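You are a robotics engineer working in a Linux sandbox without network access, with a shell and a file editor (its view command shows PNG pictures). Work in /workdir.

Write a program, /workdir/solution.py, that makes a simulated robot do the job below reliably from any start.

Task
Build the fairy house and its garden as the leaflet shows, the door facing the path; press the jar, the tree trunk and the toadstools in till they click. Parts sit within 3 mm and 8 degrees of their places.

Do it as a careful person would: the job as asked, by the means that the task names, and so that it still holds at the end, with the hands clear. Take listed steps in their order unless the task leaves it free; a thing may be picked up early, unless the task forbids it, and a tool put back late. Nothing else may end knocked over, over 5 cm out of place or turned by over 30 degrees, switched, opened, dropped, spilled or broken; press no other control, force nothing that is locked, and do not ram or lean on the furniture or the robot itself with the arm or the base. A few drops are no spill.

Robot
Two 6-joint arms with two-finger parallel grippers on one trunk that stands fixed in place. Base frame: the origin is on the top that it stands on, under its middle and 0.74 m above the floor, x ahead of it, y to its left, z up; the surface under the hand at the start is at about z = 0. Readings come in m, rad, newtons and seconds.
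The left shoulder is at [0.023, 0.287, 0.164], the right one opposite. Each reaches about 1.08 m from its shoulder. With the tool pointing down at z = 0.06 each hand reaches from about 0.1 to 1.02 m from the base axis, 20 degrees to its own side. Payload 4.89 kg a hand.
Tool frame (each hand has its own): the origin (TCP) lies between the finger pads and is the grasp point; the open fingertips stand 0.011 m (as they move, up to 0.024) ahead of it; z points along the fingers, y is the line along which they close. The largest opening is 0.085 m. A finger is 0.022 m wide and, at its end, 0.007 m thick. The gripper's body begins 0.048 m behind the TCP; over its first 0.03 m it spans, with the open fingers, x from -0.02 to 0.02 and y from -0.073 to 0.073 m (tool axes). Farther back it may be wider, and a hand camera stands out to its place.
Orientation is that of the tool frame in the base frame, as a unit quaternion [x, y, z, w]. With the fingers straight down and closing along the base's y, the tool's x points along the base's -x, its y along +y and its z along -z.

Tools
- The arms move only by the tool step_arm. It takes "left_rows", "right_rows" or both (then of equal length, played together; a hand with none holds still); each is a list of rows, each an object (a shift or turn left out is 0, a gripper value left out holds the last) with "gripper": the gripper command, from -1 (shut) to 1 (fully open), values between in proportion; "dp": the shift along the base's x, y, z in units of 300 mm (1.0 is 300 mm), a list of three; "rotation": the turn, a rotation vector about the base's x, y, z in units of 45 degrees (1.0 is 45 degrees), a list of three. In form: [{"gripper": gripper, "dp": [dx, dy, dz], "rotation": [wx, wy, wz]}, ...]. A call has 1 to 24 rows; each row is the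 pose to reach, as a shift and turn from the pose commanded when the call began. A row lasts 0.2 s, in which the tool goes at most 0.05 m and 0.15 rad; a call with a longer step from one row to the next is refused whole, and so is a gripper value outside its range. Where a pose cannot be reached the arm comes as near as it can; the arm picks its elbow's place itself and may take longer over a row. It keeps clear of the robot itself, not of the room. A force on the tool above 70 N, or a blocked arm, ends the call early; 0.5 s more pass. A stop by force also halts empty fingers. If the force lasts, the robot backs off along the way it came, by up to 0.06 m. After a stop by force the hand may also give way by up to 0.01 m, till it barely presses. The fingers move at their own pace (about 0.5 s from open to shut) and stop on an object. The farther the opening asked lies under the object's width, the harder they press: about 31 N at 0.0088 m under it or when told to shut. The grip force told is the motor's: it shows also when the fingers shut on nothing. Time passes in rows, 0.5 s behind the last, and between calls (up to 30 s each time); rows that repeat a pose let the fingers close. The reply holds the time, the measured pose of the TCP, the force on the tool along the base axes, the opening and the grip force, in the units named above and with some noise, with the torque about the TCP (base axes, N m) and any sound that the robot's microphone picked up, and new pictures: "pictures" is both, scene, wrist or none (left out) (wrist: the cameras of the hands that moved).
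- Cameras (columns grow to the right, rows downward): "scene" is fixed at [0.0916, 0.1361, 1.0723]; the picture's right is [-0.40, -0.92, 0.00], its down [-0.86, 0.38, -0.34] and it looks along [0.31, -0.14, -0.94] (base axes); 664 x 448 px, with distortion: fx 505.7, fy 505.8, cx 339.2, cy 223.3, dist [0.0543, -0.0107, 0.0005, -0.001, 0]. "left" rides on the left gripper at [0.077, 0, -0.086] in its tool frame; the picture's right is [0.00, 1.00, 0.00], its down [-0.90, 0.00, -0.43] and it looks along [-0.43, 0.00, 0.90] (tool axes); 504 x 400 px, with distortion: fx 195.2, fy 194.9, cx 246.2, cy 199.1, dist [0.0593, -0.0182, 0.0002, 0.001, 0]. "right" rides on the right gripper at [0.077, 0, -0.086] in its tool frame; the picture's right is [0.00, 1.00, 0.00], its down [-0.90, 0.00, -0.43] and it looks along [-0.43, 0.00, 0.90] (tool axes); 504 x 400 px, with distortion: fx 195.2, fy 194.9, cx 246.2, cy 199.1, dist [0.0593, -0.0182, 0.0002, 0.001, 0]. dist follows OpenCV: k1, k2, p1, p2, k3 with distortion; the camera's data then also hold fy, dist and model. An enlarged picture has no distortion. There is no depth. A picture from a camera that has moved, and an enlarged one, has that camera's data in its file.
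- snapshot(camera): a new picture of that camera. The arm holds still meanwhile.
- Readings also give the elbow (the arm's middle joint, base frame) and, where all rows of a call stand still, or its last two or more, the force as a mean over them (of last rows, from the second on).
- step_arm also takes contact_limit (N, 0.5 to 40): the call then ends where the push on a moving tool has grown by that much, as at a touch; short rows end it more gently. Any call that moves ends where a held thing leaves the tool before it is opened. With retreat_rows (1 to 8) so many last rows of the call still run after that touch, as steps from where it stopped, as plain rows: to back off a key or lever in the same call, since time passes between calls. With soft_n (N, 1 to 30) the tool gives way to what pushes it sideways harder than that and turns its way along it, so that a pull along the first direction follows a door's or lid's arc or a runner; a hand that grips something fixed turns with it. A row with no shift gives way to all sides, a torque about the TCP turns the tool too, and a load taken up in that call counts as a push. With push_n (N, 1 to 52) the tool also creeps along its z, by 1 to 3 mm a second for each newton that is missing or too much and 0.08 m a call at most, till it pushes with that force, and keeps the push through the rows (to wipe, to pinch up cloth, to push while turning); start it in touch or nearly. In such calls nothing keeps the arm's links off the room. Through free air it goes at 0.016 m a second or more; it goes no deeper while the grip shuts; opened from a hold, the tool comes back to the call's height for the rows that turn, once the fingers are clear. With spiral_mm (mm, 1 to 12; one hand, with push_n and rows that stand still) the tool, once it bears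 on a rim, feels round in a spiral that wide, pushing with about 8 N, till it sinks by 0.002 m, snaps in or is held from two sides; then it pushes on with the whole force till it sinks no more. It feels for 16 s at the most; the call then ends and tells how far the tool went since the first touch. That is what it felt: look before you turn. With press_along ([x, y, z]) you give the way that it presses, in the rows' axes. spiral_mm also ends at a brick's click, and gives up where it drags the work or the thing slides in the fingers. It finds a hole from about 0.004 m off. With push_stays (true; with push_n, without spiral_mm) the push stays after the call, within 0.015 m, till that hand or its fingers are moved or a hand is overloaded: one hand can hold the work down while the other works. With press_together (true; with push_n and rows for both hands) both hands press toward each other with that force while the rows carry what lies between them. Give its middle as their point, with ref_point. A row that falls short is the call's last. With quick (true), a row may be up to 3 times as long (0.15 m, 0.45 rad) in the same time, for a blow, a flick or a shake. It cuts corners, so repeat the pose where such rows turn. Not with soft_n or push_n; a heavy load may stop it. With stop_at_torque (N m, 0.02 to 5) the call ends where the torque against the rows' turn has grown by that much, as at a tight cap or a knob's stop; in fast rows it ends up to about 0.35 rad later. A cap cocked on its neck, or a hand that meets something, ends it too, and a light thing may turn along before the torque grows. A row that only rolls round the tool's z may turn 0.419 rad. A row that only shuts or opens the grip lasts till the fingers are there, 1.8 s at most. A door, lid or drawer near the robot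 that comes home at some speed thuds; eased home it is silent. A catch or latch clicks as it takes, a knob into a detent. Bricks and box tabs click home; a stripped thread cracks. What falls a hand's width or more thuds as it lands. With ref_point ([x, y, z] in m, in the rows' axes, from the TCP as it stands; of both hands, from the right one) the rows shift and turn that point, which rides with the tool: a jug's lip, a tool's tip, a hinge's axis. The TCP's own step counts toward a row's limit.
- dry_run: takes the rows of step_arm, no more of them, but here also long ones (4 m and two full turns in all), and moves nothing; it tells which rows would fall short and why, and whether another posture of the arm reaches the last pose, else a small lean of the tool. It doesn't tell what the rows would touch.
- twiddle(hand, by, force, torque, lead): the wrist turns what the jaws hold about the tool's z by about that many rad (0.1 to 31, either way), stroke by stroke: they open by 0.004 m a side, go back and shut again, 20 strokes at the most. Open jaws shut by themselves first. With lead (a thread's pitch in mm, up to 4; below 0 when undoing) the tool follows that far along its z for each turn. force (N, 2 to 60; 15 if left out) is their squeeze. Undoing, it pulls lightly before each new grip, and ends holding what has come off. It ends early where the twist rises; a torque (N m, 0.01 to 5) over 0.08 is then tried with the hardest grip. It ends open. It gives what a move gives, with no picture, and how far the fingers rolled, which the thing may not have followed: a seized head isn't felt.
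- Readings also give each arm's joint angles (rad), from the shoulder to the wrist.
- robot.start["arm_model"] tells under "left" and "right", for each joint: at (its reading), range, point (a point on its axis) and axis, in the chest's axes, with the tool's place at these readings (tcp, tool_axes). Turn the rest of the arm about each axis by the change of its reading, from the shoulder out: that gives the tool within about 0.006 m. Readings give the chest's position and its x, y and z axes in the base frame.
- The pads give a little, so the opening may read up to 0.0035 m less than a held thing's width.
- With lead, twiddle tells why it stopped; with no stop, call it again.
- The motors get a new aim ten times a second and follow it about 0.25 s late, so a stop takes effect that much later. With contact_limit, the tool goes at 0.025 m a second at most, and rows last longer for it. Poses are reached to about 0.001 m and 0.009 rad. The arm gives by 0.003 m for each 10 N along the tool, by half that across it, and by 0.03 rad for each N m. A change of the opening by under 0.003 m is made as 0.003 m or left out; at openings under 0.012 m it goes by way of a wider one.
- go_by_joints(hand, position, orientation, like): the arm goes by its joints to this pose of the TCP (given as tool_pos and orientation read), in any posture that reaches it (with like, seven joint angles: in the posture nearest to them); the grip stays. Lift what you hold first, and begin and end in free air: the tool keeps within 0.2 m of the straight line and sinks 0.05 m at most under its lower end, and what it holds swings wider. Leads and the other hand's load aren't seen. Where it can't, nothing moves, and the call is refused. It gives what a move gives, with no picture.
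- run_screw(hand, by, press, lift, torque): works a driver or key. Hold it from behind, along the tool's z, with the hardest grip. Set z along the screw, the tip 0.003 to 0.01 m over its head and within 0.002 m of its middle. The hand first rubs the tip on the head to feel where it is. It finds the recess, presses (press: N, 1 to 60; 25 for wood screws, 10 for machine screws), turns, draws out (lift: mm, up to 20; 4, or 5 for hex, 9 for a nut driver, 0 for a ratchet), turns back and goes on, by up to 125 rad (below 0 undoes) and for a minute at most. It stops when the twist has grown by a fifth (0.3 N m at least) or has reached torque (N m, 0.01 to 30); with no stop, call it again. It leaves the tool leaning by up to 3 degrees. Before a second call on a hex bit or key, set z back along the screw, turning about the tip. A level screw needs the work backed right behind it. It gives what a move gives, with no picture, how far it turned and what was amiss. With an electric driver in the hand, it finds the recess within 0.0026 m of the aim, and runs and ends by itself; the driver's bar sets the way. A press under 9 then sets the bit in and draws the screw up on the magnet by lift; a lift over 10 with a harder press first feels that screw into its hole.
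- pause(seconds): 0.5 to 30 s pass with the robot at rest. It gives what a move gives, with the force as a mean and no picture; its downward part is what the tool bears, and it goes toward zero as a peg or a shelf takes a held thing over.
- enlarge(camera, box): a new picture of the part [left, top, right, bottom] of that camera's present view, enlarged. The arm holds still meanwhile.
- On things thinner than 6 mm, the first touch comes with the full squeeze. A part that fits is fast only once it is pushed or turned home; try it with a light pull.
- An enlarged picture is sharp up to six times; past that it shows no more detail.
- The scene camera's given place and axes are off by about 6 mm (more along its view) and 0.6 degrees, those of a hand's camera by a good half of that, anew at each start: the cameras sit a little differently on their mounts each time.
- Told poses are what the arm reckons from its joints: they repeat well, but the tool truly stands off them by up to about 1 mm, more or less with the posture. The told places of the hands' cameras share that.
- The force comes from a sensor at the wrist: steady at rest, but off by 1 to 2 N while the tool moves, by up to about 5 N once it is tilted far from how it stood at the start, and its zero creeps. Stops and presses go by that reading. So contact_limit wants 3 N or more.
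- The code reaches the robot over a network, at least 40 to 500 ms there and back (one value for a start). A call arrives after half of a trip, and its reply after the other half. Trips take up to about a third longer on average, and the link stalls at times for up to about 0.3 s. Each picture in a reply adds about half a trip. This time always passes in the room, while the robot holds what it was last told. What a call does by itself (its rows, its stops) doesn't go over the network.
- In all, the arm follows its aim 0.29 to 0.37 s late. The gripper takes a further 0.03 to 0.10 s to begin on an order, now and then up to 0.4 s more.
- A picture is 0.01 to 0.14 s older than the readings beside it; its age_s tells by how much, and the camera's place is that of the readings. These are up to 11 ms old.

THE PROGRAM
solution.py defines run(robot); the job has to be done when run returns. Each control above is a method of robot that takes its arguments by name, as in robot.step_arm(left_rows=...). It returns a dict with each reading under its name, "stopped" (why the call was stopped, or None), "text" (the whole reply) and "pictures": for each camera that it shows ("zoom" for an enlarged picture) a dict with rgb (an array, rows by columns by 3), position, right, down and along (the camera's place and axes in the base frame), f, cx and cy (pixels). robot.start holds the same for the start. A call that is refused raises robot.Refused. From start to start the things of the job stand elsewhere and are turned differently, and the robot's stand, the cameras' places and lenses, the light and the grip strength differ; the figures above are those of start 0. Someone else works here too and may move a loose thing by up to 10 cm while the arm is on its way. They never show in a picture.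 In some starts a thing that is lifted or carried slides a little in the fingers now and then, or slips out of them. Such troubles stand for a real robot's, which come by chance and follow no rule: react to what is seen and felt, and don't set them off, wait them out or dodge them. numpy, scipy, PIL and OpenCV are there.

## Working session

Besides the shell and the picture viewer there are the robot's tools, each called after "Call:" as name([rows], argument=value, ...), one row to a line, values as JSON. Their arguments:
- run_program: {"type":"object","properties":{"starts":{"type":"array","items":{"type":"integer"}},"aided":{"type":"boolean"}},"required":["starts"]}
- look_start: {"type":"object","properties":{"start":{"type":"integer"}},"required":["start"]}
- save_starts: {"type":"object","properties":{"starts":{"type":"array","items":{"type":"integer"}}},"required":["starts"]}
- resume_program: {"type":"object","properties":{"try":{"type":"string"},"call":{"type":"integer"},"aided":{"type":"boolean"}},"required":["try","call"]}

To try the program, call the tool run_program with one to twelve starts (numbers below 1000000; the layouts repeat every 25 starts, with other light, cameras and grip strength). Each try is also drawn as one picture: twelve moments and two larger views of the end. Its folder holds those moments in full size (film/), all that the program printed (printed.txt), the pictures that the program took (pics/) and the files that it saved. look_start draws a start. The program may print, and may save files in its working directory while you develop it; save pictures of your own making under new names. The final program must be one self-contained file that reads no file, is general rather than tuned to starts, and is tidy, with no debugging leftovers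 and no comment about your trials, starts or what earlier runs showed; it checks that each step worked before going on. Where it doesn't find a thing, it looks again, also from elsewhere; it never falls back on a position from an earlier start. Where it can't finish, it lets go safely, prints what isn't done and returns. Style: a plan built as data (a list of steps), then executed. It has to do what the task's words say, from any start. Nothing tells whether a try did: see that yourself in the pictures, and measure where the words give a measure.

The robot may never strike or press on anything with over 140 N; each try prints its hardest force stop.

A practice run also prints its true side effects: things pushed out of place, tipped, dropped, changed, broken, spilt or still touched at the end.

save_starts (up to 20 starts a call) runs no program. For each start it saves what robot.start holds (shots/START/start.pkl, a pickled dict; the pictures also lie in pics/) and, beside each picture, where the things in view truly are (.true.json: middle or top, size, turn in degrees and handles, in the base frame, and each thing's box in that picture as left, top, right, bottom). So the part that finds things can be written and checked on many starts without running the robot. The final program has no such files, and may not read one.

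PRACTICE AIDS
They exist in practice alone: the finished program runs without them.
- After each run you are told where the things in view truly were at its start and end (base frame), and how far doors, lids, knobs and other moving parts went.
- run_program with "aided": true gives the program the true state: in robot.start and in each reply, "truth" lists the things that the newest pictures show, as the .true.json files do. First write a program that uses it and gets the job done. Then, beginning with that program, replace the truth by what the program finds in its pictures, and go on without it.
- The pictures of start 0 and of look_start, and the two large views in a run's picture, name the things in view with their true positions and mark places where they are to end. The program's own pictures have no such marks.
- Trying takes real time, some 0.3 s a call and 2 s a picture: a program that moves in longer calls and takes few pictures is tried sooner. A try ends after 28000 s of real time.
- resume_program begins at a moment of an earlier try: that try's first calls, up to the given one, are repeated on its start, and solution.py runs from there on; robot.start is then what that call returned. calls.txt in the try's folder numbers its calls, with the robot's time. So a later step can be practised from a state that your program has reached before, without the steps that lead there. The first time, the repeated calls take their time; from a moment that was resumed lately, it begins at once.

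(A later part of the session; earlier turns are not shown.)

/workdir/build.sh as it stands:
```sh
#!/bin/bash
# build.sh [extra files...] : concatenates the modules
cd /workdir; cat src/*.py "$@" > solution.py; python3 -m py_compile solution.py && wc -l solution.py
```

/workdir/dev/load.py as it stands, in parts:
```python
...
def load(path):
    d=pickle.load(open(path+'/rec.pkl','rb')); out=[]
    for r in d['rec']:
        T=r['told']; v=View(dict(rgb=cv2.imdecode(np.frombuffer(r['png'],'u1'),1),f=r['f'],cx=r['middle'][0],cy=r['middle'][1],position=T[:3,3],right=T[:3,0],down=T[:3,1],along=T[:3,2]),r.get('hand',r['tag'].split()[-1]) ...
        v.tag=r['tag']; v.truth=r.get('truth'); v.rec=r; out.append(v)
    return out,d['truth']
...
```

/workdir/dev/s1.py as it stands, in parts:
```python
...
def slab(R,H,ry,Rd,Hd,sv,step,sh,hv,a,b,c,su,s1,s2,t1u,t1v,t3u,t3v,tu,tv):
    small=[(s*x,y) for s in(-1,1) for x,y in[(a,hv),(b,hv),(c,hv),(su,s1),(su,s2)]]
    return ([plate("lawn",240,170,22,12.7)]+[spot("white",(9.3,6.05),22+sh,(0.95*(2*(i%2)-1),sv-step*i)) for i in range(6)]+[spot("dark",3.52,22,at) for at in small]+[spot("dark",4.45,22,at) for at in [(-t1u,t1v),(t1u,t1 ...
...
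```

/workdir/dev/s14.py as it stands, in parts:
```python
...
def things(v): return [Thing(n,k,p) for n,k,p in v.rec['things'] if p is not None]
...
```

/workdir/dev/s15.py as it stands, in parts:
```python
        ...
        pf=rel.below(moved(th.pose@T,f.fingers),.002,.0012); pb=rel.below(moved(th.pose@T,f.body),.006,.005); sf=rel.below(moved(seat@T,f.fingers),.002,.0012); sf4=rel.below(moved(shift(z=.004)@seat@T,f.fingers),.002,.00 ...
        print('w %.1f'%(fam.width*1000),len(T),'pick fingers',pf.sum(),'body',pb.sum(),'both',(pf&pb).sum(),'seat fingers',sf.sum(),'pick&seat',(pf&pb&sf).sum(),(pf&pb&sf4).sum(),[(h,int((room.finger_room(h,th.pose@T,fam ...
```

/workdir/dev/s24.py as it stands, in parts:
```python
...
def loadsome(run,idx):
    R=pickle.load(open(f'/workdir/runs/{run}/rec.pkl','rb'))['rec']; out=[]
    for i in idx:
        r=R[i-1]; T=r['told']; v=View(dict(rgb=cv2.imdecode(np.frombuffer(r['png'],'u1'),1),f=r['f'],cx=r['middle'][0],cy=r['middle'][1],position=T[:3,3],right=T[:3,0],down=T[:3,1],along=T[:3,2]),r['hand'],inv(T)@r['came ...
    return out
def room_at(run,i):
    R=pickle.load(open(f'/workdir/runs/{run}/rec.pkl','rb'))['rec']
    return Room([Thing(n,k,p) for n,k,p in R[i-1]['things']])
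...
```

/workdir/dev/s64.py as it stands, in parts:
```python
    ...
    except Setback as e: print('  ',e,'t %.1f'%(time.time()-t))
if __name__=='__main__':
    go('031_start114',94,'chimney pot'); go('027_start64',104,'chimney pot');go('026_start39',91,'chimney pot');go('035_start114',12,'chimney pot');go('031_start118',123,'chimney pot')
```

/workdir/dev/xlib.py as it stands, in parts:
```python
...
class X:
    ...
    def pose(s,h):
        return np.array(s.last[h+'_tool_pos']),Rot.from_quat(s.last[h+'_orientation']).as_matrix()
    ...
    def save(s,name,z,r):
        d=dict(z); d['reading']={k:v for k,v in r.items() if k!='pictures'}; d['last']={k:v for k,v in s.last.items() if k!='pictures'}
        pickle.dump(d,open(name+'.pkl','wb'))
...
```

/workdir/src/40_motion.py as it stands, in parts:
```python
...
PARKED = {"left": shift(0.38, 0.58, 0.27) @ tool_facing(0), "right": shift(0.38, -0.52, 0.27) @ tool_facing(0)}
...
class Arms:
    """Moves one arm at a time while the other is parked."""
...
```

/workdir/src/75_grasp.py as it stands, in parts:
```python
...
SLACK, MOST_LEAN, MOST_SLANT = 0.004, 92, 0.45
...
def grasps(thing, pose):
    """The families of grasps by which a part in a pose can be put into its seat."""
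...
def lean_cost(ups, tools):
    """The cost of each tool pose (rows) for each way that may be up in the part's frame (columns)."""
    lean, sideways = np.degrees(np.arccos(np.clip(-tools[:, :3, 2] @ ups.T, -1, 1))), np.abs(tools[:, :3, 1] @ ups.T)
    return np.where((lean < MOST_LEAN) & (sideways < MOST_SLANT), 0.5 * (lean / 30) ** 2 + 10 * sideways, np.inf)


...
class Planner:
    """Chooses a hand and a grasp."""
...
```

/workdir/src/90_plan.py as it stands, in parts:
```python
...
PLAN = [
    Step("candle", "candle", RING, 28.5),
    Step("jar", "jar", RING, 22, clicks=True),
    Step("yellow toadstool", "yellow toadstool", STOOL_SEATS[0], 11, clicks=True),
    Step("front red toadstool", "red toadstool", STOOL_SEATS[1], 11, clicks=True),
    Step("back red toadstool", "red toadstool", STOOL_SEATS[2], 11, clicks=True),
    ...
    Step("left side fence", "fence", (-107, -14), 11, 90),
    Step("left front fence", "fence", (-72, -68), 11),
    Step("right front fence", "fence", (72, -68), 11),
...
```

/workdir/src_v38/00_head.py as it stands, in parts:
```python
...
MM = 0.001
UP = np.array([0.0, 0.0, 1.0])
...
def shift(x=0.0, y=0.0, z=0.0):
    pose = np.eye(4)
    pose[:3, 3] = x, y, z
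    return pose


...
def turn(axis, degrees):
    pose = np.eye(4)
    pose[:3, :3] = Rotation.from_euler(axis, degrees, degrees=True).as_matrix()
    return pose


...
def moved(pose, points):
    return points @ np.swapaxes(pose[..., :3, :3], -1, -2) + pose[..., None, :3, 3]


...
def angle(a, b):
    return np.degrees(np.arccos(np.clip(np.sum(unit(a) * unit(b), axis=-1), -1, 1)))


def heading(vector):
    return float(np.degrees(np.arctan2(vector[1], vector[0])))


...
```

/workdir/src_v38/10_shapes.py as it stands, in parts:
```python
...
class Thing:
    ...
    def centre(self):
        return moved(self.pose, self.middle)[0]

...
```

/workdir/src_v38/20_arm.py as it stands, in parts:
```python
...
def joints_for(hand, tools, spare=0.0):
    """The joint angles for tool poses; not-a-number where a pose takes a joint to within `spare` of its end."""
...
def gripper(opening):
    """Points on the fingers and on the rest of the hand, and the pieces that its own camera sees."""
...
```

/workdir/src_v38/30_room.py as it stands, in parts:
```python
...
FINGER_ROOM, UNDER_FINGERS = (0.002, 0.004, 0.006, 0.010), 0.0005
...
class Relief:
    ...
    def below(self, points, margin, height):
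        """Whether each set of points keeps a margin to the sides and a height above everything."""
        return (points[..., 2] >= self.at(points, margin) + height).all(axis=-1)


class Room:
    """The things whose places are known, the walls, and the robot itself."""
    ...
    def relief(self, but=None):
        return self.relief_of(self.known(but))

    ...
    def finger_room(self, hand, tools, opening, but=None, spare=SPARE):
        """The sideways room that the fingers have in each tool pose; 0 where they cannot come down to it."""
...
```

```bash
cd /workdir/dev && cat s24.py | head -30; cat > s80.py <<'E'
from s64 import *
import sys
def fence_room(run):
    R=pickle.load(open(f'/workdir/runs/{run}/rec.pkl','rb'))
    R=R if isinstance(R,list) else R
    return R
def setup(run,name):
    R=fence_room(run)
    # a late picture: all is known
    room=room_at(run,len(R)-1)
    idx=[s.name for s in PLAN].index(name)
    early=room_at(run,min(len(R)-1,20))
    return room,early,idx
if __name__=='__main__':
    room,early,idx=setup('030_start107','left front fence')
    for t in room.things.values(): print(t.name, None if t.pose is None else t.centre.round(3), None if early.things[t.name].pose is None else early.things[t.name].centre.round(3))
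E
timeout 100 python3 s80.py; grep -n "fence" ../src/10_shapes.py; sed -n '/def fence/,/^$/p' ../src/10_shapes.py; nproc
```

```text
from load import *
def loadsome(run,idx):
    R=pickle.load(open(f'/workdir/runs/{run}/rec.pkl','rb'))['rec']; out=[]
    for i in idx:
        r=R[i-1]; T=r['told']; v=View(dict(rgb=cv2.imdecode(np.frombuffer(r['png'],'u1'),1),f=r['f'],cx=r['middle'][0],cy=r['middle'][1],position=T[:3,3],right=T[:3,0],down=T[:3,1],along=T[:3,2]),r['hand'],inv(T)@r['camera'],r['tool'],r['opening']); v.rec=r; v.truth=r['truth']; out.append(v)
    return out
def room_at(run,i):
    R=pickle.load(open(f'/workdir/runs/{run}/rec.pkl','rb'))['rec']
    return Room([Thing(n,k,p) for n,k,p in R[i-1]['things']])
if __name__=='__main__':
  ims=[]
  for run,idx in (('016_start2',(84,85)),('016_start2',(90,91)),('016_start13',(103,104))):
    V=loadsome(run,idx); room=room_at(run,idx[-1]+1); th=room.things['bird']; others=room.known(th); res=[]
    for roll in range(0,360,15):
        f=refine(th,th.pose@turn('z',roll),V,others,FREELY,reaches=np.geomspace(3,.8,7)); sc=agreement(th,f.pose,V,others)
        res.append((sc+.6*f.support,sc,f.support,heading(f.pose[2,:3]),f.pose))
    print(run,[t['yaw'] for t in V[-1].truth if 'bird' in t['name']],' '.join('%.2f/%.2f/%.0f'%r[1:4] for r in sorted(res,key=lambda r:-r[0])[:9]))
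    best=max(res,key=lambda r:r[0])[-1]
    for v in V: ims.append(draw(v,th,best,others,(255,0,0),k=2)[200:600,300:700])
  montage(ims,3)
slab None None
leaflet None None
left board None None
right board None None
candle None None
jar None None
yellow toadstool None None
front red toadstool None None
back red toadstool None None
tree trunk None None
tree crown None None
bird None None
roof None None
chimney pot None None
left side fence None None
left front fence None None
right front fence None None
right side fence None None
arch None None
120:    "fence": [peg(3, -22), peg(3, 22)] + [picket(x) for x in range(-22, 23, 11)]
2
```

```bash
cd /workdir && cat src/20_arm.py | head -170; sed -n '/def tool_facing/,/^$/p' src/*.py
```

```text
# ---------------------------------------------------------------- arms and grippers

SHOULDER = np.array([0.06, -0.42, 0.164])      # of the right arm; the left arm is its mirror image
UPPER_ARM, FOREARM, WRIST_SIDE, WRIST_STEP, WRIST_TO_TCP = 0.425, 0.392, 0.134, 0.1, 0.242
NEAREST_WRIST = 0.16                            # from the vertical through the shoulder
JOINT_RANGES = np.array([(-2.05, 2.05), (-1.55, 1.9), (0.3, 2.84), (-1.1, 4.7), (0.3, 2.53), (-3.0, 3.0)])
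MIRROR = {"right": np.diag([1.0, 1, 1, 1]), "left": np.diag([1.0, -1, 1, 1])}
OTHER = {"right": "left", "left": "right"}
WIDEST = 0.085
CRAMPED = 0.28                                  # nearer to a shoulder than this, the fingers cannot point straight down
UNDER_A_SHOULDER = 0.19                         # nearer than this, the hand has to get out sideways before it rises far
CAMERA = shift(0.077, 0, -0.0855) @ turn("y", -25.65) @ turn("z", 90)

# Balls (x, y, z, radius) round the parts of an arm; the heel is the forearm's end beyond the first wrist joint.
Body = namedtuple("Body", "root elbow links heel hand")


def from_shoulders(places):
    return np.hypot(places[..., 0] - SHOULDER[0], np.abs(places[..., 1]) + SHOULDER[1])


def arm_plane(swing):
    """The forward and the sideways direction of the plane in which the arm bends."""
    cos, sin = np.cos(swing), np.sin(swing)
    return np.stack([cos, sin, 0 * cos], -1), np.stack([-sin, cos, 0 * cos], -1)


def joints_for(hand, tools, spare=0.0):
    """The joint angles for tool poses; not-a-number where a pose takes a joint to within `spare` of its end."""
    tools = MIRROR[hand] @ tools @ MIRROR[hand]
    x, z = tools[..., :3, 0], tools[..., :3, 2]
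    wrist = tools[..., :3, 3] - WRIST_TO_TCP * z - SHOULDER
    with np.errstate(invalid="ignore"):
        out = norm(wrist[..., :2], axis=-1)
        out = np.where(out > NEAREST_WRIST + spare / 8, out, np.nan)
        swing = np.arctan2(wrist[..., 1], wrist[..., 0]) - np.arcsin(WRIST_SIDE / out)
        ahead, side = arm_plane(swing)
        lean = np.arctan2(-np.sum(z * ahead, -1), -z[..., 2])
        step = np.cos(lean)[..., None] * ahead - np.sin(lean)[..., None] * UP
        reach = wrist - WRIST_STEP * step
        far, high = np.sum(reach * ahead, -1), reach[..., 2]
        elbow = np.arccos((far ** 2 + high ** 2 - UPPER_ARM ** 2 - FOREARM ** 2) / (2 * UPPER_ARM * FOREARM))
        lift = np.arctan2(far, high) - np.arctan2(FOREARM * np.sin(elbow), UPPER_ARM + FOREARM * np.cos(elbow))
        roll = np.arctan2(np.sum(x * np.cross(step, z), -1), -np.sum(x * step, -1))
        joints = np.stack([swing, lift, elbow, lift + elbow - lean, np.arccos(np.sum(z * side, -1)), roll], -1)
    within = ((joints >= JOINT_RANGES[:, 0] + spare) & (joints <= JOINT_RANGES[:, 1] - spare)).all(axis=-1)
    return np.where(within[..., None], joints, np.nan)


def posture(hand, joints):
    """The tool poses and the arm's body for some sets of joint angles."""
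    swing, lift, elbow, bend, sway, roll = joints.T[..., None]
    ahead, side = arm_plane(swing[:, 0])
    upper = np.sin(lift) * ahead + np.cos(lift) * UP
    fore = np.sin(lift + elbow) * ahead + np.cos(lift + elbow) * UP
    lean = lift + elbow - bend
    step = np.cos(lean) * ahead - np.sin(lean) * UP
    z = np.cos(sway) * side - np.sin(sway) * (np.cos(lean) * UP + np.sin(lean) * ahead)
    x = np.sin(roll) * np.cross(step, z) - np.cos(roll) * step
    y = np.cross(z, x)
    base = SHOULDER + 0 * z
    knee = base + UPPER_ARM * upper + FOREARM * fore
    wrist = knee + WRIST_SIDE * side + WRIST_STEP * step
    tcp = wrist + WRIST_TO_TCP * z
    tools = np.tile(np.eye(4), (len(z), 1, 1))
    tools[:, :3] = np.stack([x, y, z, tcp], -1)

    def balls(*rods):
        chain = [np.c_[a + t * (b - a), np.full(len(z), r)] for a, b, r, n in rods for t in np.linspace(0, 1, n)]
        return np.stack(chain, axis=1) @ MIRROR[hand]

    return MIRROR[hand] @ tools @ MIRROR[hand], Body(
        root=balls((base - 0.13 * UP, base + 0.02 * UP, 0.06, 5),
                   (base + 0.038 * side, base + 0.158 * side, 0.06, 4),
                   (base + 0.138 * side, base + 0.138 * side + UPPER_ARM * upper, 0.05, 14)),
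        elbow=balls((knee - FOREARM * fore, knee - 0.27 * fore, 0.045, 4)),
        links=balls((knee - 0.23 * fore, knee - 0.03 * fore, 0.042, 6),
                    (knee - 0.013 * side, knee + 0.127 * side, 0.04, 5),
                    (wrist - 0.11 * step, wrist + 0.01 * step, 0.04, 4),
                    (wrist - 0.02 * z, tcp - 0.14 * z, 0.04, 4)),
        heel=balls((knee + 0.025 * fore, knee, 0.06, 1)),
        hand=balls((tcp - 0.115 * z, tcp - 0.09 * z, 0.04, 2),
                   (tcp - 0.07 * z - 0.055 * y, tcp - 0.07 * z + 0.055 * y, 0.02, 4),
                   (tcp - 0.05 * y, tcp + 0.05 * y, 0.015, 4), (tcp, tcp, 0.033, 1),
                   (tcp + 0.08 * x - 0.093 * z, tcp, 0.025, 1)))


def apart(balls, others):
    """The least distance between two sets of balls."""
    between = norm(balls[..., :, None, :3] - others[..., None, :, :3], axis=-1)
    return (between - balls[..., :, None, 3] - others[..., None, :, 3]).min(axis=(-1, -2))


def fingertip(opening):
    """How far the fingertips stand ahead of the TCP."""
    return float(np.sqrt(0.0571 ** 2 - (opening / 2 - 0.005) ** 2)) - 0.0321


def skin(xs, ys, zs, pitch):
    """Points on the faces of a box, and on those of its mirror image on the other finger's side."""
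    axes = [np.linspace(a, b, int(np.ceil(abs(b - a) / pitch)) + 1) for a, b in (xs, ys, zs)]
    points = np.array(list(product(*axes)))
    points = points[((points == points.min(axis=0)) | (points == points.max(axis=0))).any(axis=1)]
    return [points, points * (1, -1, 1)]


Gripper = namedtuple("Gripper", "fingers body pieces")


@lru_cache(maxsize=None)
def gripper(opening):
    """Points on the fingers and on the rest of the hand, and the pieces that its own camera sees."""
    inner, tip = opening / 2, fingertip(opening)
    fingers = (skin((-0.011, 0.011), (inner, inner + 0.0075), (tip - 0.006, tip), 0.004)
               + skin((-0.011, 0.011), (inner, inner + 0.015), (tip - 0.038, tip - 0.008), 0.005))
    links = (skin((-0.016, 0.016), (inner, inner + 0.03), (tip - 0.055, tip - 0.042), 0.01)
             + skin((-0.02, 0.02), (0.0, 0.04 + opening / 2.6), (-0.08, -0.045), 0.012))
    camera = skin((0.062, 0.094), (0.0, 0.022), (-0.112, -0.078), 0.012)
    barrel = [np.c_[0.044 * circle(24), np.full(24, z)] for z in np.linspace(-0.15, -0.078, 7)]
    return Gripper(np.vstack(fingers), np.vstack(links + camera + barrel), [Piece("hand", p) for p in fingers + links])


def tool_facing(yaw, pitch=0.0):
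    """Fingers down, then leant about the closing line, then turned about the vertical."""
    return turn("z", yaw) @ turn("y", 180 + pitch)
```

```bash
cd /workdir/dev && cat > s80.py <<'E'
from s64 import *
import sys
def setup(run,name):
    R=pickle.load(open(f'/workdir/runs/{run}/rec.pkl','rb'))['rec']
    i=[k for k,r in enumerate(R) if r['tag'].endswith(name)][0]
    room=Room([Thing(n,k,p) for n,k,p in R[i]['things']])
    idx=[s.name for s in PLAN].index(name)
    for s in PLAN[:idx]: room.things[s.name].built=True
    arms=Arms(Rb,room); arms.active='right'; pl=Planner(arms); step=PLAN[idx]
    seat=room.slab.pose @ shift(*np.r_[step.at, step.height] * MM)@turn('z',step.yaw)
    return room,pl,room.things[name],[seat,seat@turn('z',180)]
if __name__=='__main__':
    room,pl,th,goals=setup('030_start107','left front fence')
    print(room.slab.centre.round(3),heading(room.slab.pose[:3,0]),th.centre.round(3))
    th.pose=shift(0.36,-0.103,0.021)@turn('z',-87)@turn('x',90)@shift(*-th.middle)
    print(th.middle, moved(th.pose,th.points)[:,2].min())
    for fam in grasps(th,th.pose):
        print('family',fam.width,len(fam.tools))
        lp=lean_cost(th.pose[None,2,:3],fam.tools)[:,0]; lg=lean_cost(goals[0][None,2,:3],fam.tools)[:,0]
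        ok=np.isfinite(lp+lg); T=fam.tools[ok]; print(' lean ok',ok.sum())
        for hand in PARKED:
            op=fam.width+SLACK
            fingers,body,_=gripper(round(op,3)); rel=room.relief(th)
            pf=rel.below(moved(th.pose@T,fingers),FINGER_ROOM[0],UNDER_FINGERS); pb=rel.below(moved(th.pose@T,body),.006,.005)
            pr=room.finger_room(hand,th.pose@T,op,th)>0
            print(' ',hand,'pick fingers',pf.sum(),'body',(pf&pb).sum(),'all',pr.sum(), sorted(set(np.round([angle(t[:3,2],-UP) for t in th.pose@T[pf&pb]]))))
            for g in goals:
                f=rel.below(moved(g@T,fingers),FINGER_ROOM[0],UNDER_FINGERS); b=rel.below(moved(g@T,body),.006,.005); j=~np.isnan(joints_for(hand,g@T)[:,0]); r=room.finger_room(hand,g@T,op,th)>0
                print('     put fingers',f.sum(),'body',(f&b).sum(),'joints',(f&b&j).sum(),'all',r.sum(),'| with pickable',(pf&pb&f).sum(),(pf&pb&f&b).sum(),(pf&pb&f&b&j).sum(),(pf&pb&r).sum(), sorted(set(np.round([angle(t[:3,2],-UP) for t in g@T[r]]))))
E
timeout 200 python3 s80.py; sed -n 112,124p ../src/10_shapes.py; sed -n '/def picket/,/^$/p' ../src/10_shapes.py
```

```text
[0.416 0.137 0.016] 95.39395376251116 [ 0.329 -0.161  0.029]
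[0.    0.    0.022] 0.01785
family 0.058 1480
 lean ok 520
  left pick fingers 10 body 10 all 10 [np.float64(0.0)]
     put fingers 238 body 101 joints 101 all 101 | with pickable 0 0 0 0 [np.float64(0.0), np.float64(8.0), np.float64(15.0), np.float64(23.0)]
     put fingers 438 body 117 joints 117 all 101 | with pickable 8 0 0 0 [np.float64(0.0), np.float64(7.0), np.float64(15.0), np.float64(22.0)]
  right pick fingers 10 body 10 all 10 [np.float64(0.0)]
     put fingers 238 body 101 joints 101 all 101 | with pickable 0 0 0 0 [np.float64(0.0), np.float64(8.0), np.float64(15.0), np.float64(23.0)]
     put fingers 438 body 117 joints 117 all 91 | with pickable 8 0 0 0 [np.float64(0.0), np.float64(7.0), np.float64(15.0), np.float64(22.0)]
family 0.058 200
 lean ok 104
  left pick fingers 34 body 30 all 24 [np.float64(0.0), np.float64(7.0), np.float64(15.0), np.float64(22.0), np.float64(30.0), np.float64(38.0), np.float64(45.0), np.float64(52.0)]
     put fingers 54 body 22 joints 22 all 22 | with pickable 0 0 0 0 [np.float64(0.0), np.float64(8.0), np.float64(15.0), np.float64(23.0), np.float64(30.0)]
     put fingers 104 body 24 joints 24 all 22 | with pickable 30 0 0 0 [np.float64(0.0), np.float64(7.0), np.float64(15.0), np.float64(22.0)]
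  right pick fingers 34 body 30 all 30 [np.float64(0.0), np.float64(7.0), np.float64(15.0), np.float64(22.0), np.float64(30.0), np.float64(38.0), np.float64(45.0), np.float64(52.0)]
     put fingers 54 body 22 joints 22 all 22 | with pickable 0 0 0 0 [np.float64(0.0), np.float64(8.0), np.float64(15.0), np.float64(23.0), np.float64(30.0)]
     put fingers 104 body 24 joints 24 all 20 | with pickable 30 0 0 0 [np.float64(0.0), np.float64(7.0), np.float64(15.0), np.float64(22.0)]
    "trunk": [peg(4), lathe("bark", (8.5, 11), (6.5, 51)), lathe("peg", (3, 51), (3, 70), (2.2, 71))],
    "crown": [lathe("leaf", *arc(21.4, 22.9, 19, -56, 56)), spot("dark", 3.4, 38), spot("dark", 3.4, 0, faces=-UP)],
    "bird": [peg(3), lathe("blue", (4.8, 11), (7.3, 14), (8.15, 18), (7.2, 22), (4.8, 25.2)),
             lathe("blue", *arc(5.55, 5.55, 28.5), at=(0, -1.9)), TAIL,
             solid("yellow", [(0, -11.7, 28.7)] + [(x, -7.1, 28.7 + z) for x, z in 1.7 * circle(8)])],
    "roof": [lathe("red", (43.1, 0), (42.2, 5), (39.7, 10), (36, 16), (31, 22), (24, 27), (14, 31), (8, 33)),
             lathe("grey", (10.5, 31), (10.5, 50)), spot("dark", 3.4, 50)],
    "pot": [peg(3), lathe("clay", (7.5, 11), (6.8, 26)), lathe("clay", (8, 26), (8, 30)), spot("grey", 5.5, 30)],
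    "fence": [peg(3, -22), peg(3, 22)] + [picket(x) for x in range(-22, 23, 11)]
             + [solid("white", product((-29, 29), (-2, 2), (h - 2, h + 2))) for h in (19.8, 33)],
    "arch": [peg(3, -17), peg(3, 17)] + hoop(17, 47.7, 4.3)
            + [lathe("pink", (4.3, 11), (4.3, 47.7), at=(x, 0)) for x in (-17, 17)],
}
def picket(x):
    outline = [(-3.6, 11), (3.6, 11), (3.6, 39), (0, 44), (-3.6, 39)]
    return solid("white", [(x + across, y, z) for across, z in outline for y in (-3.15, 3.15)])
```

```bash
cd /workdir/dev && grep -h -E "examine (left|right) (side|front) fence.*tilt (8|9)[0-9]|examine arch.*tilt (8|9)[0-9]" ../runs/*/log.txt -l | head; grep -l -E "examine (left|right) (side|front) fence.*tilt (8|9)[0-9] dir|examine arch.*tilt (8|9)[0-9] dir" ../runs/*/log.txt; cat birdonly.py; cat > s81.py <<'E'
from s64 import *
import glob,re,sys
from multiprocessing import Pool
runs={}
for f in sorted(glob.glob('/workdir/runs/0[23]*_start*/log.txt')):
    run=f.split('/')[-2]
    if 'examine arch' in open(f).read(): runs[int(run.split('start')[1])%25]=run
def one(item):
    lay,run=item
    try: R=pickle.load(open(f'/workdir/runs/{run}/rec.pkl','rb'))['rec']
    except Exception as e: return f'{lay} no rec'
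    out=[]
    for idx in range(10,15):
        step=PLAN[idx]; name=step.name
        i=[k for k,r in enumerate(R) if r['tag'].endswith(name) and r['tag'].startswith('examine')]
        if not i: out.append('?'); continue
        i=[k for k in i if k>len(R)*.6] or i
        room=Room([Thing(n,k,p) for n,k,p in R[i[0]]['things']]); arms=Arms(Rb,room); th=room.things[name]
        seat=room.slab.pose @ shift(*np.r_[step.at, step.height] * MM)@turn('z',step.yaw); goals=[seat,seat@turn('z',180)]
        flat=turn('x',90); flat=shift(0,0,-moved(flat,th.points)[:,2].min())@flat; flat=shift(2,2,0)@flat; ok=False
        for fam in grasps(th,flat):
            good=np.isfinite(lean_cost(flat[None,2,:3],fam.tools)[:,0]+lean_cost(seat[None,2,:3],fam.tools)[:,0]); T=fam.tools[good]; op=fam.width+SLACK
            fingers,body,_=gripper(round(op,3)); T=T[(moved(flat@T,fingers)[...,2].min(axis=1)>UNDER_FINGERS)&(moved(flat@T,body)[...,2].min(axis=1)>.005)]
            if len(T): ok|=any((room.finger_room(h,g@T,op,th)>0).any() for h in PARKED for g in goals)
        out.append('Y' if ok else '-')
    return f'{lay:2d} {run} slab {heading(room.slab.pose[:3,0]):5.0f} '+' '.join(out)
with Pool(2) as p: print('\n'.join(p.map(one,sorted(runs.items()))))
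E
timeout 170 python3 s81.py
```

```text
../runs/016_start18/log.txt
../runs/022_start1/log.txt
../runs/022_start18/log.txt
../runs/022_start22/log.txt
../runs/023_start3/log.txt
../runs/023_start7/log.txt
../runs/016_start18/log.txt
../runs/022_start1/log.txt
../runs/022_start18/log.txt
../runs/022_start22/log.txt
../runs/023_start3/log.txt
../runs/023_start7/log.txt

_adv=Builder.advance
def _advance(self,step,strictness):
    th=self.room.things[step.name]
    self.finder.locate(th)
    if from_shoulders(th.centre)>0.24: th.built=True; return True
    self.carry(step,th); return False
Builder.advance=_advance
_build=Builder.build
Builder.build=lambda self,s: _build(self,s) if s.name=='bird' else None
Builder.mend=lambda self,s: None
Builder.inspect=lambda self: []
 0 028_start75 slab   -91 Y Y Y Y Y
 1 028_start51 slab    -5 Y Y Y - Y
 2 037_start127 slab   -90 Y Y Y Y -
 3 037_start128 slab   -90 Y Y Y Y Y
 4 030_start104 slab   -95 Y Y - Y Y
 5 030_start105 slab   -92 Y Y Y Y Y
 6 037_start131 slab   -91 Y - Y Y Y
 7 030_start107 slab    95 Y - - Y -
 8 037_start133 slab   -90 Y - Y Y Y
 9 037_start134 slab   -85 Y - Y Y Y
10 037_start135 slab   -90 Y - Y Y Y
11 030_start111 slab   179 - Y Y Y Y
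12 031_start112 slab   -87 Y Y Y Y Y
13 037_start138 slab    89 Y - - Y -
14 037_start139 slab   -91 Y Y - Y Y
15 037_start140 slab   -90 Y - - Y -
16 037_start141 slab   -92 Y - - Y -
17 031_start117 slab   -79 Y Y Y Y Y
18 037_start143 slab   -89 Y - Y Y -
19 031_start119 slab   179 - Y Y Y Y
20 031_start120 slab   -90 Y Y - Y Y
21 037_start146 slab   -88 Y Y Y Y Y
22 031_start122 slab   -89 Y Y Y Y Y
23 024_start48 slab   180 - Y Y Y Y
24 024_start49 slab   -90 Y - Y Y Y
```

```bash
cd /workdir && for r in 022_start1 022_start18 022_start22 023_start3 023_start7; do echo "=== $r: $(tail -1 runs/$r/printed.txt | cut -c1-150)"; grep -A7 -E "examine (left|right) (side|front) fence.*tilt (8|9)[0-9] dir|examine arch.*tilt (8|9)[0-9] dir" runs/$r/log.txt | cut -c1-190 | head -24; done; sed -n '/^class Thing/,/^def /p' src/10_shapes.py | head -50; sed -n '/def locate/,/^$/p;/def examine/,/^$/p' src/70_find.py; stat -c '%y %n' runs/03[5-9]*/calls.txt runs/04*/calls.txt | sort | cut -c12-19,36- | tail -50
```

```text
=== 022_start1: 71 pictures, t 640.2 cpu 151
 211.4 examine left side fence pic 30 0.74 [330.0, -179.7, 21.2] tilt 90 dir -0 yaw 90 True | err [1.0, -0.7, 0.2] true tilt 90 yaw -90.0
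 211.4 PLAN left side fence #99 right cost 1.6 w 58 open 72/72 lean 0/0 to [255.0, -179.0, 21.2] tilt 90 dir 60 yaw 150 
 229.6 track left side fence pic 31 sup 0.97 moved [0.1, 0.2, 0.0] | err [1.0, -0.5, 0.3] true tilt 90 yaw -90.0
 235.9   lower short -0.2
 237.8   holding 58.0
 247.0    #109 {'contact_limit': 4.5} [251.2, -185.6, 38.8] [1.0, 0.4, 0.6] 0.058  in row 10 (right hand): touch; the commanded pose now lies on the row's line, as far along a []
 247.0   lower short 1.3
 256.2 examine left side fence pic 33 0.70 [255.0, -180.5, 21.2] tilt 90 dir 60 yaw 150 True | err [-0.0, -0.5, 0.2] true tilt 90 yaw -30.0
 256.2 PLAN left side fence #116 left cost 6.8 w 58 open 72/72 lean 45/45 to [189.3, 130.9, 33.0] tilt 0 dir 115 yaw -95 SEAT
 270.7 track left side fence pic 34 sup 0.87 moved [-0.7, -0.7, 0.1] | err [-0.7, -1.1, 0.3] true tilt 90 yaw -30.0
 275.2   lower short 0.1
 277.3   holding 58.0
 286.7 in_hand left side fence pic 35 sup 0.90 foot moved [1.9, 0.1, 0.0] rot 0 belief | err [-0.2, -0.8, -0.5]  seen | err [1.8, -0.8, -0.4] true tilt 0 yaw 86.0
 286.7 track slab pic 36 sup 0.93 moved [0.0, 0.0, 0.0] | err [1.1, 1.0, 0.0] true tilt 0 yaw -5.0
 291.4    #132 {'contact_limit': 4.5} [208.0, 129.7, 61.6] [-1.6, -0.8, 1.6] 0.058  in row 8 (left hand): touch; the commanded pose now lies on the row's line, as far along as  []
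--
 364.8 examine arch pic 43 0.81 [328.4, -163.2, 22.9] tilt 91 dir -178 yaw -88 True | err [1.4, -0.2, -0.1] true tilt 90 yaw -88.0
 364.8 PLAN arch #165 right cost 7.4 w 43 open 53/57 lean 31/60 to [291.4, 68.2, 45.3] tilt 0 dir 115 yaw 175 SEAT
 371.6 track arch pic 44 sup 0.86 moved [0.8, 0.0, 0.0] | err [2.1, -0.2, -0.1] true tilt 90 yaw -88.0
 376.8   lower short -0.2
 378.6   holding 42.8
 387.4 in_hand arch pic 45 sup 0.97 foot moved [-0.1, -0.7, -0.4] rot 2 belief | err [0.4, 0.7, -1.3]  seen | err [0.0, -1.3, -1.7] true tilt 2 yaw 175.0
 387.4 track slab pic 46 sup 0.81 moved [0.0, 0.0, 0.0] | err [1.1, 1.0, 0.0] true tilt 0 yaw -5.0
 392.1    #179 {'contact_limit': 4.5} [289.0, 46.1, 65.0] [1.1, 2.7, -3.7] 0.0428  in row 8 (right hand): touch; the commanded pose now lies on the row's line, as far along as []
=== 022_start18: 105 pictures, t 895.5 cpu 256
 351.2 examine left side fence pic 52 0.65 [279.4, -127.7, 25.4] tilt 89 dir -136 yaw -46 True | err [-0.6, -0.7, 0.4] true tilt 90 yaw -46.0
 351.2 PLAN left side fence #161 right cost 2.8 w 58 open 72/72 lean 1/1 to [330.0, -121.0, 25.4] tilt 89 dir -76 yaw 14 
 361.3 track left side fence pic 53 sup 0.99 moved [1.6, 0.8, 0.0] | err [0.9, 0.1, 0.4] true tilt 90 yaw -46.0
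 365.7   lower short -0.1
 367.6   holding 58.1
 375.9    #171 {'contact_limit': 4.5} [331.2, -125.4, 42.1] [-0.2, 1.7, 1.4] 0.0581  in row 10 (right hand): touch; the commanded pose now lies on the row's line, as far along a []
 375.9   lower short 1.0
 386.0 examine left side fence pic 55 0.72 [329.8, -121.7, 25.2] tilt 90 dir -76 yaw 14 True | err [-0.2, -0.7, 0.2] true tilt 90 yaw 14.0
 386.0 PLAN left side fence #178 right cost 6.7 w 58 open 72/72 lean 45/45 to [312.6, 60.7, 33.0] tilt 0 dir 23 yaw -179 SEAT
 399.5 track left side fence pic 56 sup 0.97 moved [-0.0, -1.6, -0.0] | err [-0.3, -2.3, 0.2] true tilt 90 yaw 14.0
 403.9   lower short 0.8
 405.8   holding 56.8
 416.8 in_hand left side fence pic 57 sup 0.67 foot moved [-0.9, -1.1, -2.1] rot 1 belief | err [1.5, -0.1, 2.5]  seen | err [0.7, -0.9, 0.4] true tilt 0 yaw -179.0
 416.8 track slab pic 58 sup 0.80 moved [0.0, 0.0, 0.0] | err [0.8, -0.0, -0.0] true tilt 0 yaw -89.0
 422.1    #195 {'contact_limit': 4.5} [312.2, 40.4, 53.3] [-0.6, 1.9, 1.2] 0.0568  in row 13 (right hand): touch; the commanded pose now lies on the row's line, as far along a []
--
 475.6 examine arch pic 65 0.76 [377.8, -354.3, 23.5] tilt 92 dir 161 yaw -109 True | err [0.8, -1.3, 0.5] true tilt 90 yaw -108.0
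 475.6 PLAN arch #223 right cost 1.9 w 43 open 57/57 lean 2/2 to [390.0, -271.0, 23.5] tilt 92 dir 101 yaw -169 
 485.8 track arch pic 66 sup 0.87 moved [1.0, -0.4, 0.0] | err [1.9, -1.7, 0.5] true tilt 90 yaw -108.0
 490.3   lower short 0.1
 492.2   holding 42.5
 503.8    #235 {'contact_limit': 4.5} [389.7, -266.8, 41.8] [-0.8, 2.4, 1.2] 0.0425  in row 12 (right hand): touch; the commanded pose now lies on the row's line, as far along a []
 503.8   lower short 1.2
 512.8 examine arch pic 68 0.77 [389.3, -270.4, 22.4] tilt 90 dir 102 yaw -168 True | err [0.3, -1.4, -0.6] true tilt 90 yaw -168.0
=== 022_start22: 166 pictures, t 1153.8 cpu 274
 220.1 examine left side fence pic 32 0.81 [449.3, 29.8, 25.4] tilt 90 dir 180 yaw -90 True | err [-0.7, -0.2, 0.4] true tilt 90 yaw -90.0
 220.1 PLAN left side fence #105 left cost 6.9 w 58 open 72/72 lean 45/45 to [430.5, 211.6, 33.0] tilt 0 dir -82 yaw -179 SEAT
 231.9 track left side fence pic 33 sup 0.97 moved [-0.9, 0.6, -0.0] | err [-1.7, 0.3, 0.4] true tilt 90 yaw -90.0
 236.3   lower short 0.1
 238.1   holding 58.0
 246.7 in_hand left side fence pic 34 sup 0.83 foot moved [1.2, -0.4, -1.5] rot 1 belief | err [-0.9, -0.6, 0.9]  seen | err [0.1, -1.1, -0.6] true tilt 0 yaw -180.0
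 246.7 track slab pic 35 sup 0.91 moved [0.0, 0.0, 0.0] | err [0.2, -0.2, 0.0] true tilt 0 yaw -89.0
 251.9    #120 {'contact_limit': 4.5} [430.3, 192.1, 52.1] [-0.2, -0.6, 0.8] 0.058  in row 12 (left hand): touch; the commanded pose now lies on the row's line, as far along as []
--
 313.6 examine arch pic 42 0.78 [453.9, -114.3, 22.9] tilt 91 dir 15 yaw 105 True | err [-1.1, -0.3, -0.1] true tilt 90 yaw -75.0
 313.6 PLAN arch #149 left cost 11.0 w 43 open 57/57 lean 31/60 to [378.2, 103.8, 51.3] tilt 0 dir -82 yaw 91 SEAT
 325.5 track arch pic 43 sup 0.93 moved [1.0, 0.4, -0.0] | err [-0.1, 0.1, -0.1] true tilt 90 yaw -75.0
 330.3   lower short 0.2
 332.1   holding 42.9
 339.5 in_hand arch pic 44 sup 0.96 foot moved [-0.2, 0.5, -1.0] rot 0 belief | err [-0.8, -0.9, 0.1]  seen | err [-0.8, -0.5, -0.8] true tilt 1 yaw -90.0
 339.5   ! track the slab is not where it was
 351.1   lower short 1.3
--
 394.3 examine arch pic 53 0.78 [452.5, -115.3, 22.7] tilt 91 dir 15 yaw 105 True | err [-0.5, -0.3, -0.3] true tilt 90 yaw -75.0
 394.3 PLAN arch #191 left cost 7.5 w 43 open 57/57 lean 31/60 to [377.8, 103.8, 45.3] tilt 0 dir -65 yaw 91 SEAT
 409.5 track arch pic 54 sup 0.93 moved [1.0, 1.0, -0.0] | err [0.5, 0.6, -0.3] true tilt 90 yaw -75.0
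 414.1   lower short -0.0
 415.9   holding 42.9
 423.6 in_hand arch pic 55 sup 0.92 foot moved [-1.4, 0.2, -1.0] rot 1 belief | err [-0.4, -0.5, 0.7]  seen | err [-1.1, -0.2, -0.3] true tilt 1 yaw -87.0
=== 023_start3: 76 pictures, t 611.8 cpu 137
 248.3 examine left side fence pic 32 0.62 [417.5, -274.5, 21.4] tilt 90 dir 137 yaw -133 True | err [0.5, -0.5, 0.4] true tilt 90 yaw 47.0
 248.3 PLAN left side fence #110 right cost 6.7 w 58 open 72/72 lean 45/45 to [382.3, 206.9, 33.0] tilt 0 dir -34 yaw 180 SEAT
 256.2 track left side fence pic 33 sup 0.96 moved [-0.6, 0.6, 0.0] | err [-0.1, 0.1, 0.4] true tilt 90 yaw 47.0
 260.7   lower short 0.3
 262.7   holding 58.0
 271.1 in_hand left side fence pic 34 sup 0.75 foot moved [0.0, -1.1, -1.3] rot 1 belief | err [0.2, 0.6, 1.9]  seen | err [0.2, -0.7, 0.5] true tilt 1 yaw 1.0
 275.4    #123 {'contact_limit': 4.5} [381.7, 188.5, 59.3] [-1.1, 0.9, -1.0] 0.058  in row 9 (right hand): touch; the commanded pose now lies on the row's line, as far along as []
 275.4   lower short 8.7
--
 370.7 examine right front fence pic 47 0.46 [418.0, -331.7, 3.4] tilt 90 dir 115 yaw -155 True | err [1.0, -1.7, 0.4] true tilt 90 yaw -155.0
 382.2 examine right front fence pic 50 0.48 [418.0, -331.5, 3.2] tilt 90 dir 115 yaw -155 True | err [1.0, -1.5, 0.2] true tilt 90 yaw -155.0
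 382.2 PLAN right front fence #176 right cost 7.5 w 58 open 72/66 lean 37/53 to [328.2, 28.0, 33.0] tilt 0 dir -34 yaw -90 SEAT
 389.9 track right front fence pic 51 sup 0.93 moved [0.7, 0.6, 0.0] | err [1.7, -0.9, 0.3] true tilt 90 yaw -155.0
 394.7   lower short 0.1
 396.7   holding 58.0
 403.6 in_hand right front fence pic 52 sup 0.93 foot moved [1.6, 0.4, -0.8] rot 0 belief | err [-0.2, -0.2, 0.1]  seen | err [1.4, 0.1, -0.7] true tilt 0 yaw -90.0
 403.6 track slab pic 53 sup 0.74 moved [0.0, 0.0, 0.0] | err [1.2, -0.1, 0.0] true tilt 0 yaw -90.0
 409.9    #189 {'contact_limit': 4.5} [347.0, 28.4, 49.4] [0.1, 0.2, 1.2] 0.058  in row 17 (right hand): touch; the commanded pose now lies on the row's line, as far along a []
--
 464.9 examine left front fence pic 61 0.57 [407.9, -269.4, 21.3] tilt 90 dir -96 yaw -6 True | err [0.9, -0.4, 0.3] true tilt 90 yaw 174.0
 464.9 PLAN left front fence #219 right cost 8.0 w 58 open 68/66 lean 45/45 to [328.3, 172.0, 33.0] tilt 0 dir -34 yaw -90 SEAT
 478.4 track left front fence pic 62 sup 0.93 moved [-0.1, -0.7, -0.0] | err [0.7, -1.1, 0.2] true tilt 90 yaw 174.0
 483.7   lower short -0.3
 485.6   holding 58.0
=== 023_start7: 126 pictures, t 1100.0 cpu 320
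 175.0 examine arch pic 25 0.73 [396.2, -225.7, 14.4] tilt 92 dir -37 yaw 52 True | err [-0.8, 0.3, 0.4] true tilt 92 yaw -127.0
 191.4 examine yellow toadstool pic 27 0.74 [427.7, -267.8, 9.9] tilt 72 dir -40 yaw 54 True | err [0.7, 0.2, -0.1] true tilt 73 yaw 33.0
 191.4 PLAN yellow toadstool #75 left cost 0.3 w 26 open 40/40 lean 3/3 to [450.0, -163.2, 27.9] tilt 72 dir -40 yaw 54 
 211.8 track yellow toadstool pic 28 sup 0.76 moved [0.3, 0.1, 0.0] | err [0.9, 0.3, -0.1] true tilt 73 yaw 33.0
 216.8   lower short 0.8
 218.2   holding 25.6
 228.3   lower short 0.3
 242.6 examine arch pic 30 0.79 [395.8, -225.3, 14.0] tilt 90 dir -37 yaw 53 True | err [-1.2, 0.7, -0.0] true tilt 90 yaw -127.0
 258.5 examine left side fence pic 32 0.78 [330.0, -162.2, 29.4] tilt 0 dir 77 yaw 90 True | err [0.0, -0.2, 0.4] true tilt 0 yaw -90.0
 258.5 PLAN left side fence #100 left cost 0.3 w 6 open 20/20 lean 0/0 to [450.0, -58.2, 40.0] tilt 0 dir 77 yaw 90 
 279.0 track left side fence pic 33 sup 1.00 moved [-0.0, 0.3, 0.0] | err [-0.0, 0.1, 0.4] true tilt 0 yaw -90.0
 284.0   lower short -0.0
 285.2   holding 6.5
 292.8   lower short 1.4
 306.7 examine arch pic 35 0.80 [395.8, -225.4, 13.7] tilt 90 dir -37 yaw 53 True | err [-1.2, 0.6, -0.3] true tilt 90 yaw -127.0
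 321.4 examine yellow toadstool pic 37 0.76 [446.7, -165.8, 28.2] tilt 71 dir -49 yaw 46 True | err [-0.3, -0.8, 0.2] true tilt 72 yaw 36.0
 321.4 PLAN yellow toadstool #123 left cost 0.3 w 26 open 40/40 lean 4/4 to [390.0, -58.2, 28.2] tilt 71 dir -49 yaw 46 
 343.3 track yellow toadstool pic 38 sup 0.75 moved [0.4, 0.2, 0.0] | err [0.1, -0.6, 0.2] true tilt 72 yaw 36.0
 348.5   lower short 0.5
 350.1   holding 25.2
 360.3    #138 {'contact_limit': 4.5} [396.3, -65.4, 49.7] [-1.0, 0.6, 0.4] 0.0252  in row 10 (left hand): touch; the commanded pose now lies on the row's line, as far along as []
 360.3   lower short 1.3
 374.4 examine arch pic 40 0.79 [396.0, -225.4, 13.8] tilt 90 dir -37 yaw 53 True | err [-1.0, 0.6, -0.2] true tilt 90 yaw -127.0
 374.4 SHOVE arch left [396.0, -175.5, 45.9, 0.0, 180.0, 0.0] [396.0, -240.4, 45.9]
class Thing:
    name: str
    kind: str
    pose: np.ndarray = None         # None while it is not known, or the thing is in a hand
    trail: tuple = ()               # the places where to look for it first if it goes missing
    built: bool = False
    clicked: bool = False
    facing_known: bool = True

    @property
    def pieces(self):
        return SHAPES[self.kind]

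    @cached_property
    def points(self):
        return np.vstack([piece.points for piece in self.pieces])

    @cached_property
    def middle(self):
        return (self.points.min(axis=0) + self.points.max(axis=0)) / 2

    @cached_property
    def radius(self):
        return norm(self.points - self.middle, axis=1).max()

    @property
    def centre(self):
        return moved(self.pose, self.middle)[0]

    @property
    def top(self):
        return moved(self.pose, self.points[:, 2].max() * UP)[0]

    def upright(self, pose):
        """The pose with a slight lean taken out."""
        axis = pose[:3, 2] * np.sign(pose[2, 2])
        if angle(axis, UP) > 7:
            return pose
        middle = shift(*moved(pose, self.middle)[0])
        return middle @ twist(np.r_[0, 0, 0, np.cross(axis, UP)]) @ inv(middle) @ pose


    def examine(self, thing):
        """Looks closely at a part where it is thought to be, and tells whether it is there."""
        place, others, jar = thing.centre, self.room.known(thing), thing.kind == "jar"
        views = []

    def locate(self, thing):
        """Measures a part's pose, searching ever wider if it is not where it was."""
        if thing.pose is not None and self.examine(thing):
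            return
        for place in [*thing.trail, None]:
            self.search_everywhere() if place is None else self.look_round(place * (1, 1, 0))
            if thing.pose is not None and self.examine(thing):
                return
        raise Setback(f"the {thing.name} is not to be seen")

00:00:00 runs/037_start138/calls.txt
00:00:00 runs/037_start139/calls.txt
00:00:00 runs/037_start140/calls.txt
00:00:00 runs/037_start141/calls.txt
00:00:00 runs/037_start143/calls.txt
00:00:00 runs/037_start146/calls.txt
00:00:00 runs/038_start150/calls.txt
00:00:00 runs/038_start151/calls.txt
00:00:00 runs/038_start152/calls.txt
00:00:00 runs/038_start153/calls.txt
00:00:00 runs/038_start154/calls.txt
00:00:00 runs/038_start155/calls.txt
00:00:00 runs/038_start156/calls.txt
00:00:00 runs/038_start157/calls.txt
00:00:00 runs/038_start158/calls.txt
00:00:00 runs/038_start159/calls.txt
00:00:00 runs/038_start160/calls.txt
00:00:00 runs/038_start161/calls.txt
00:00:00 runs/039_start152/calls.txt
00:00:00 runs/039_start177/calls.txt
00:00:00 runs/039_start202/calls.txt
00:00:00 runs/039_start227/calls.txt
00:00:00 runs/039_start252/calls.txt
00:00:00 runs/039_start277/calls.txt
00:00:00 runs/039_start302/calls.txt
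00:00:00 runs/039_start327/calls.txt
00:00:00 runs/040_start162/calls.txt
00:00:00 runs/040_start163/calls.txt
00:00:00 runs/040_start164/calls.txt
00:00:00 runs/040_start165/calls.txt
00:00:00 runs/040_start166/calls.txt
00:00:00 runs/040_start167/calls.txt
00:00:00 runs/040_start168/calls.txt
00:00:00 runs/040_start169/calls.txt
00:00:00 runs/040_start170/calls.txt
00:00:00 runs/040_start171/calls.txt
00:00:00 runs/040_start172/calls.txt
00:00:00 runs/040_start173/calls.txt
00:00:00 runs/041_start174/calls.txt
00:00:00 runs/041_start175/calls.txt
00:00:00 runs/041_start176/calls.txt
00:00:00 runs/041_start178/calls.txt
00:00:00 runs/041_start179/calls.txt
00:00:00 runs/041_start180/calls.txt
00:00:00 runs/041_start181/calls.txt
00:00:00 runs/041_start182/calls.txt
00:00:00 runs/041_start183/calls.txt
00:00:00 runs/041_start184/calls.txt
00:00:00 runs/041_start185/calls.txt
00:00:00 runs/041_start352/calls.txt
```

```bash
cd /workdir && cat dev/candlecheck.py; cp solution.py /tmp/tested.py; ./build.sh; cmp solution.py /tmp/tested.py && cmp solution.py runs/040_start162/solution.py && cmp solution.py runs/041_start185/solution.py && echo "final == tested build"; python3 -c "import solution; print(callable(solution.run))"; grep -n -E "open\(|pickle|truth|np\.load|imread" solution.py; 
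python3 - <<'E'
import glob,json,numpy as np,cv2
from PIL import Image, ImageDraw
# ring places from the true end state (roof / jar middles)
for s,ring in ((184,(0.394,-0.056)),(185,(0.375,-0.050))):
    out=[]
    for f in sorted(glob.glob(f'runs/041_start{s}/pics/*_zoom.png'))[:70]:
        j=json.load(open(f[:-3]+'json')); p=np.array(j['position']); d=np.r_[ring,0.047]-p
        c=np.array([d@j['right'],d@j['down'],d@j['along']]); im=Image.open(f).convert('RGB')
        u,v=j['f']*c[0]/c[2]+j['cx'],j['f']*c[1]/c[2]+j['cy']
        if c[2]>0 and abs(u-im.width/2)<im.width*.25 and abs(v-im.height/2)<im.height*.25:
            dr=ImageDraw.Draw(im); dr.ellipse((u-3,v-3,u+3,v+3),fill='magenta'); im=im.resize((260,206)); ImageDraw.Draw(im).text((3,3),f'{s} '+f.split('/')[-1][:3],fill='yellow'); out.append(im)
    m=Image.new('RGB',(260*6,206*2))
    for i,a in enumerate(out[:12]): m.paste(a,((i%6)*260,(i//6)*206))
    m.save(f'/tmp/c{s}.png')
m=Image.new('RGB',(1560,824)); m.paste(Image.open('/tmp/c184.png'),(0,0)); m.paste(Image.open('/tmp/c185.png'),(0,412)); m.save('/tmp/cand.png')
E
```

```text
import cv2,numpy as np,glob,json,sys
run=sys.argv[1]; ims=[]
for line in open(sys.argv[2]):
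    if not line.strip() or ';candle' in line: continue
    n,x,y,a=line.split(';')[0].split(); a=np.radians(float(a)); c=np.array([float(x)-30*np.sin(a),float(y)+30*np.cos(a),47])/1000
    found=[]
    for f in sorted(glob.glob(f'/workdir/runs/{run}_start{n}/pics/*_zoom.png'))[18:]:
        j=json.load(open(f[:-3]+'json')); d=c-j['position']; z=d@j['along']
        u,v=d@j['right']/z*j['f']+j['cx'],d@j['down']/z*j['f']+j['cy']
        if z>0 and j['f']>600 and abs(u-252)<25 and abs(v-200)<25: found.append(f)
    for f in found[:2]:
        im=cv2.resize(cv2.imread(f)[:,52:452],(200,200),interpolation=cv2.INTER_AREA); cv2.putText(im,n+' '+f.split('/')[-1][:-9],(3,18),0,0.6,(0,0,255),2); ims.append(im)
while len(ims)%6: ims.append(ims[0]*0)
cv2.imwrite('a.png',np.vstack([np.hstack(ims[k:k+6]) for k in range(0,len(ims),6)]))
2101 solution.py
final == tested build
True
```

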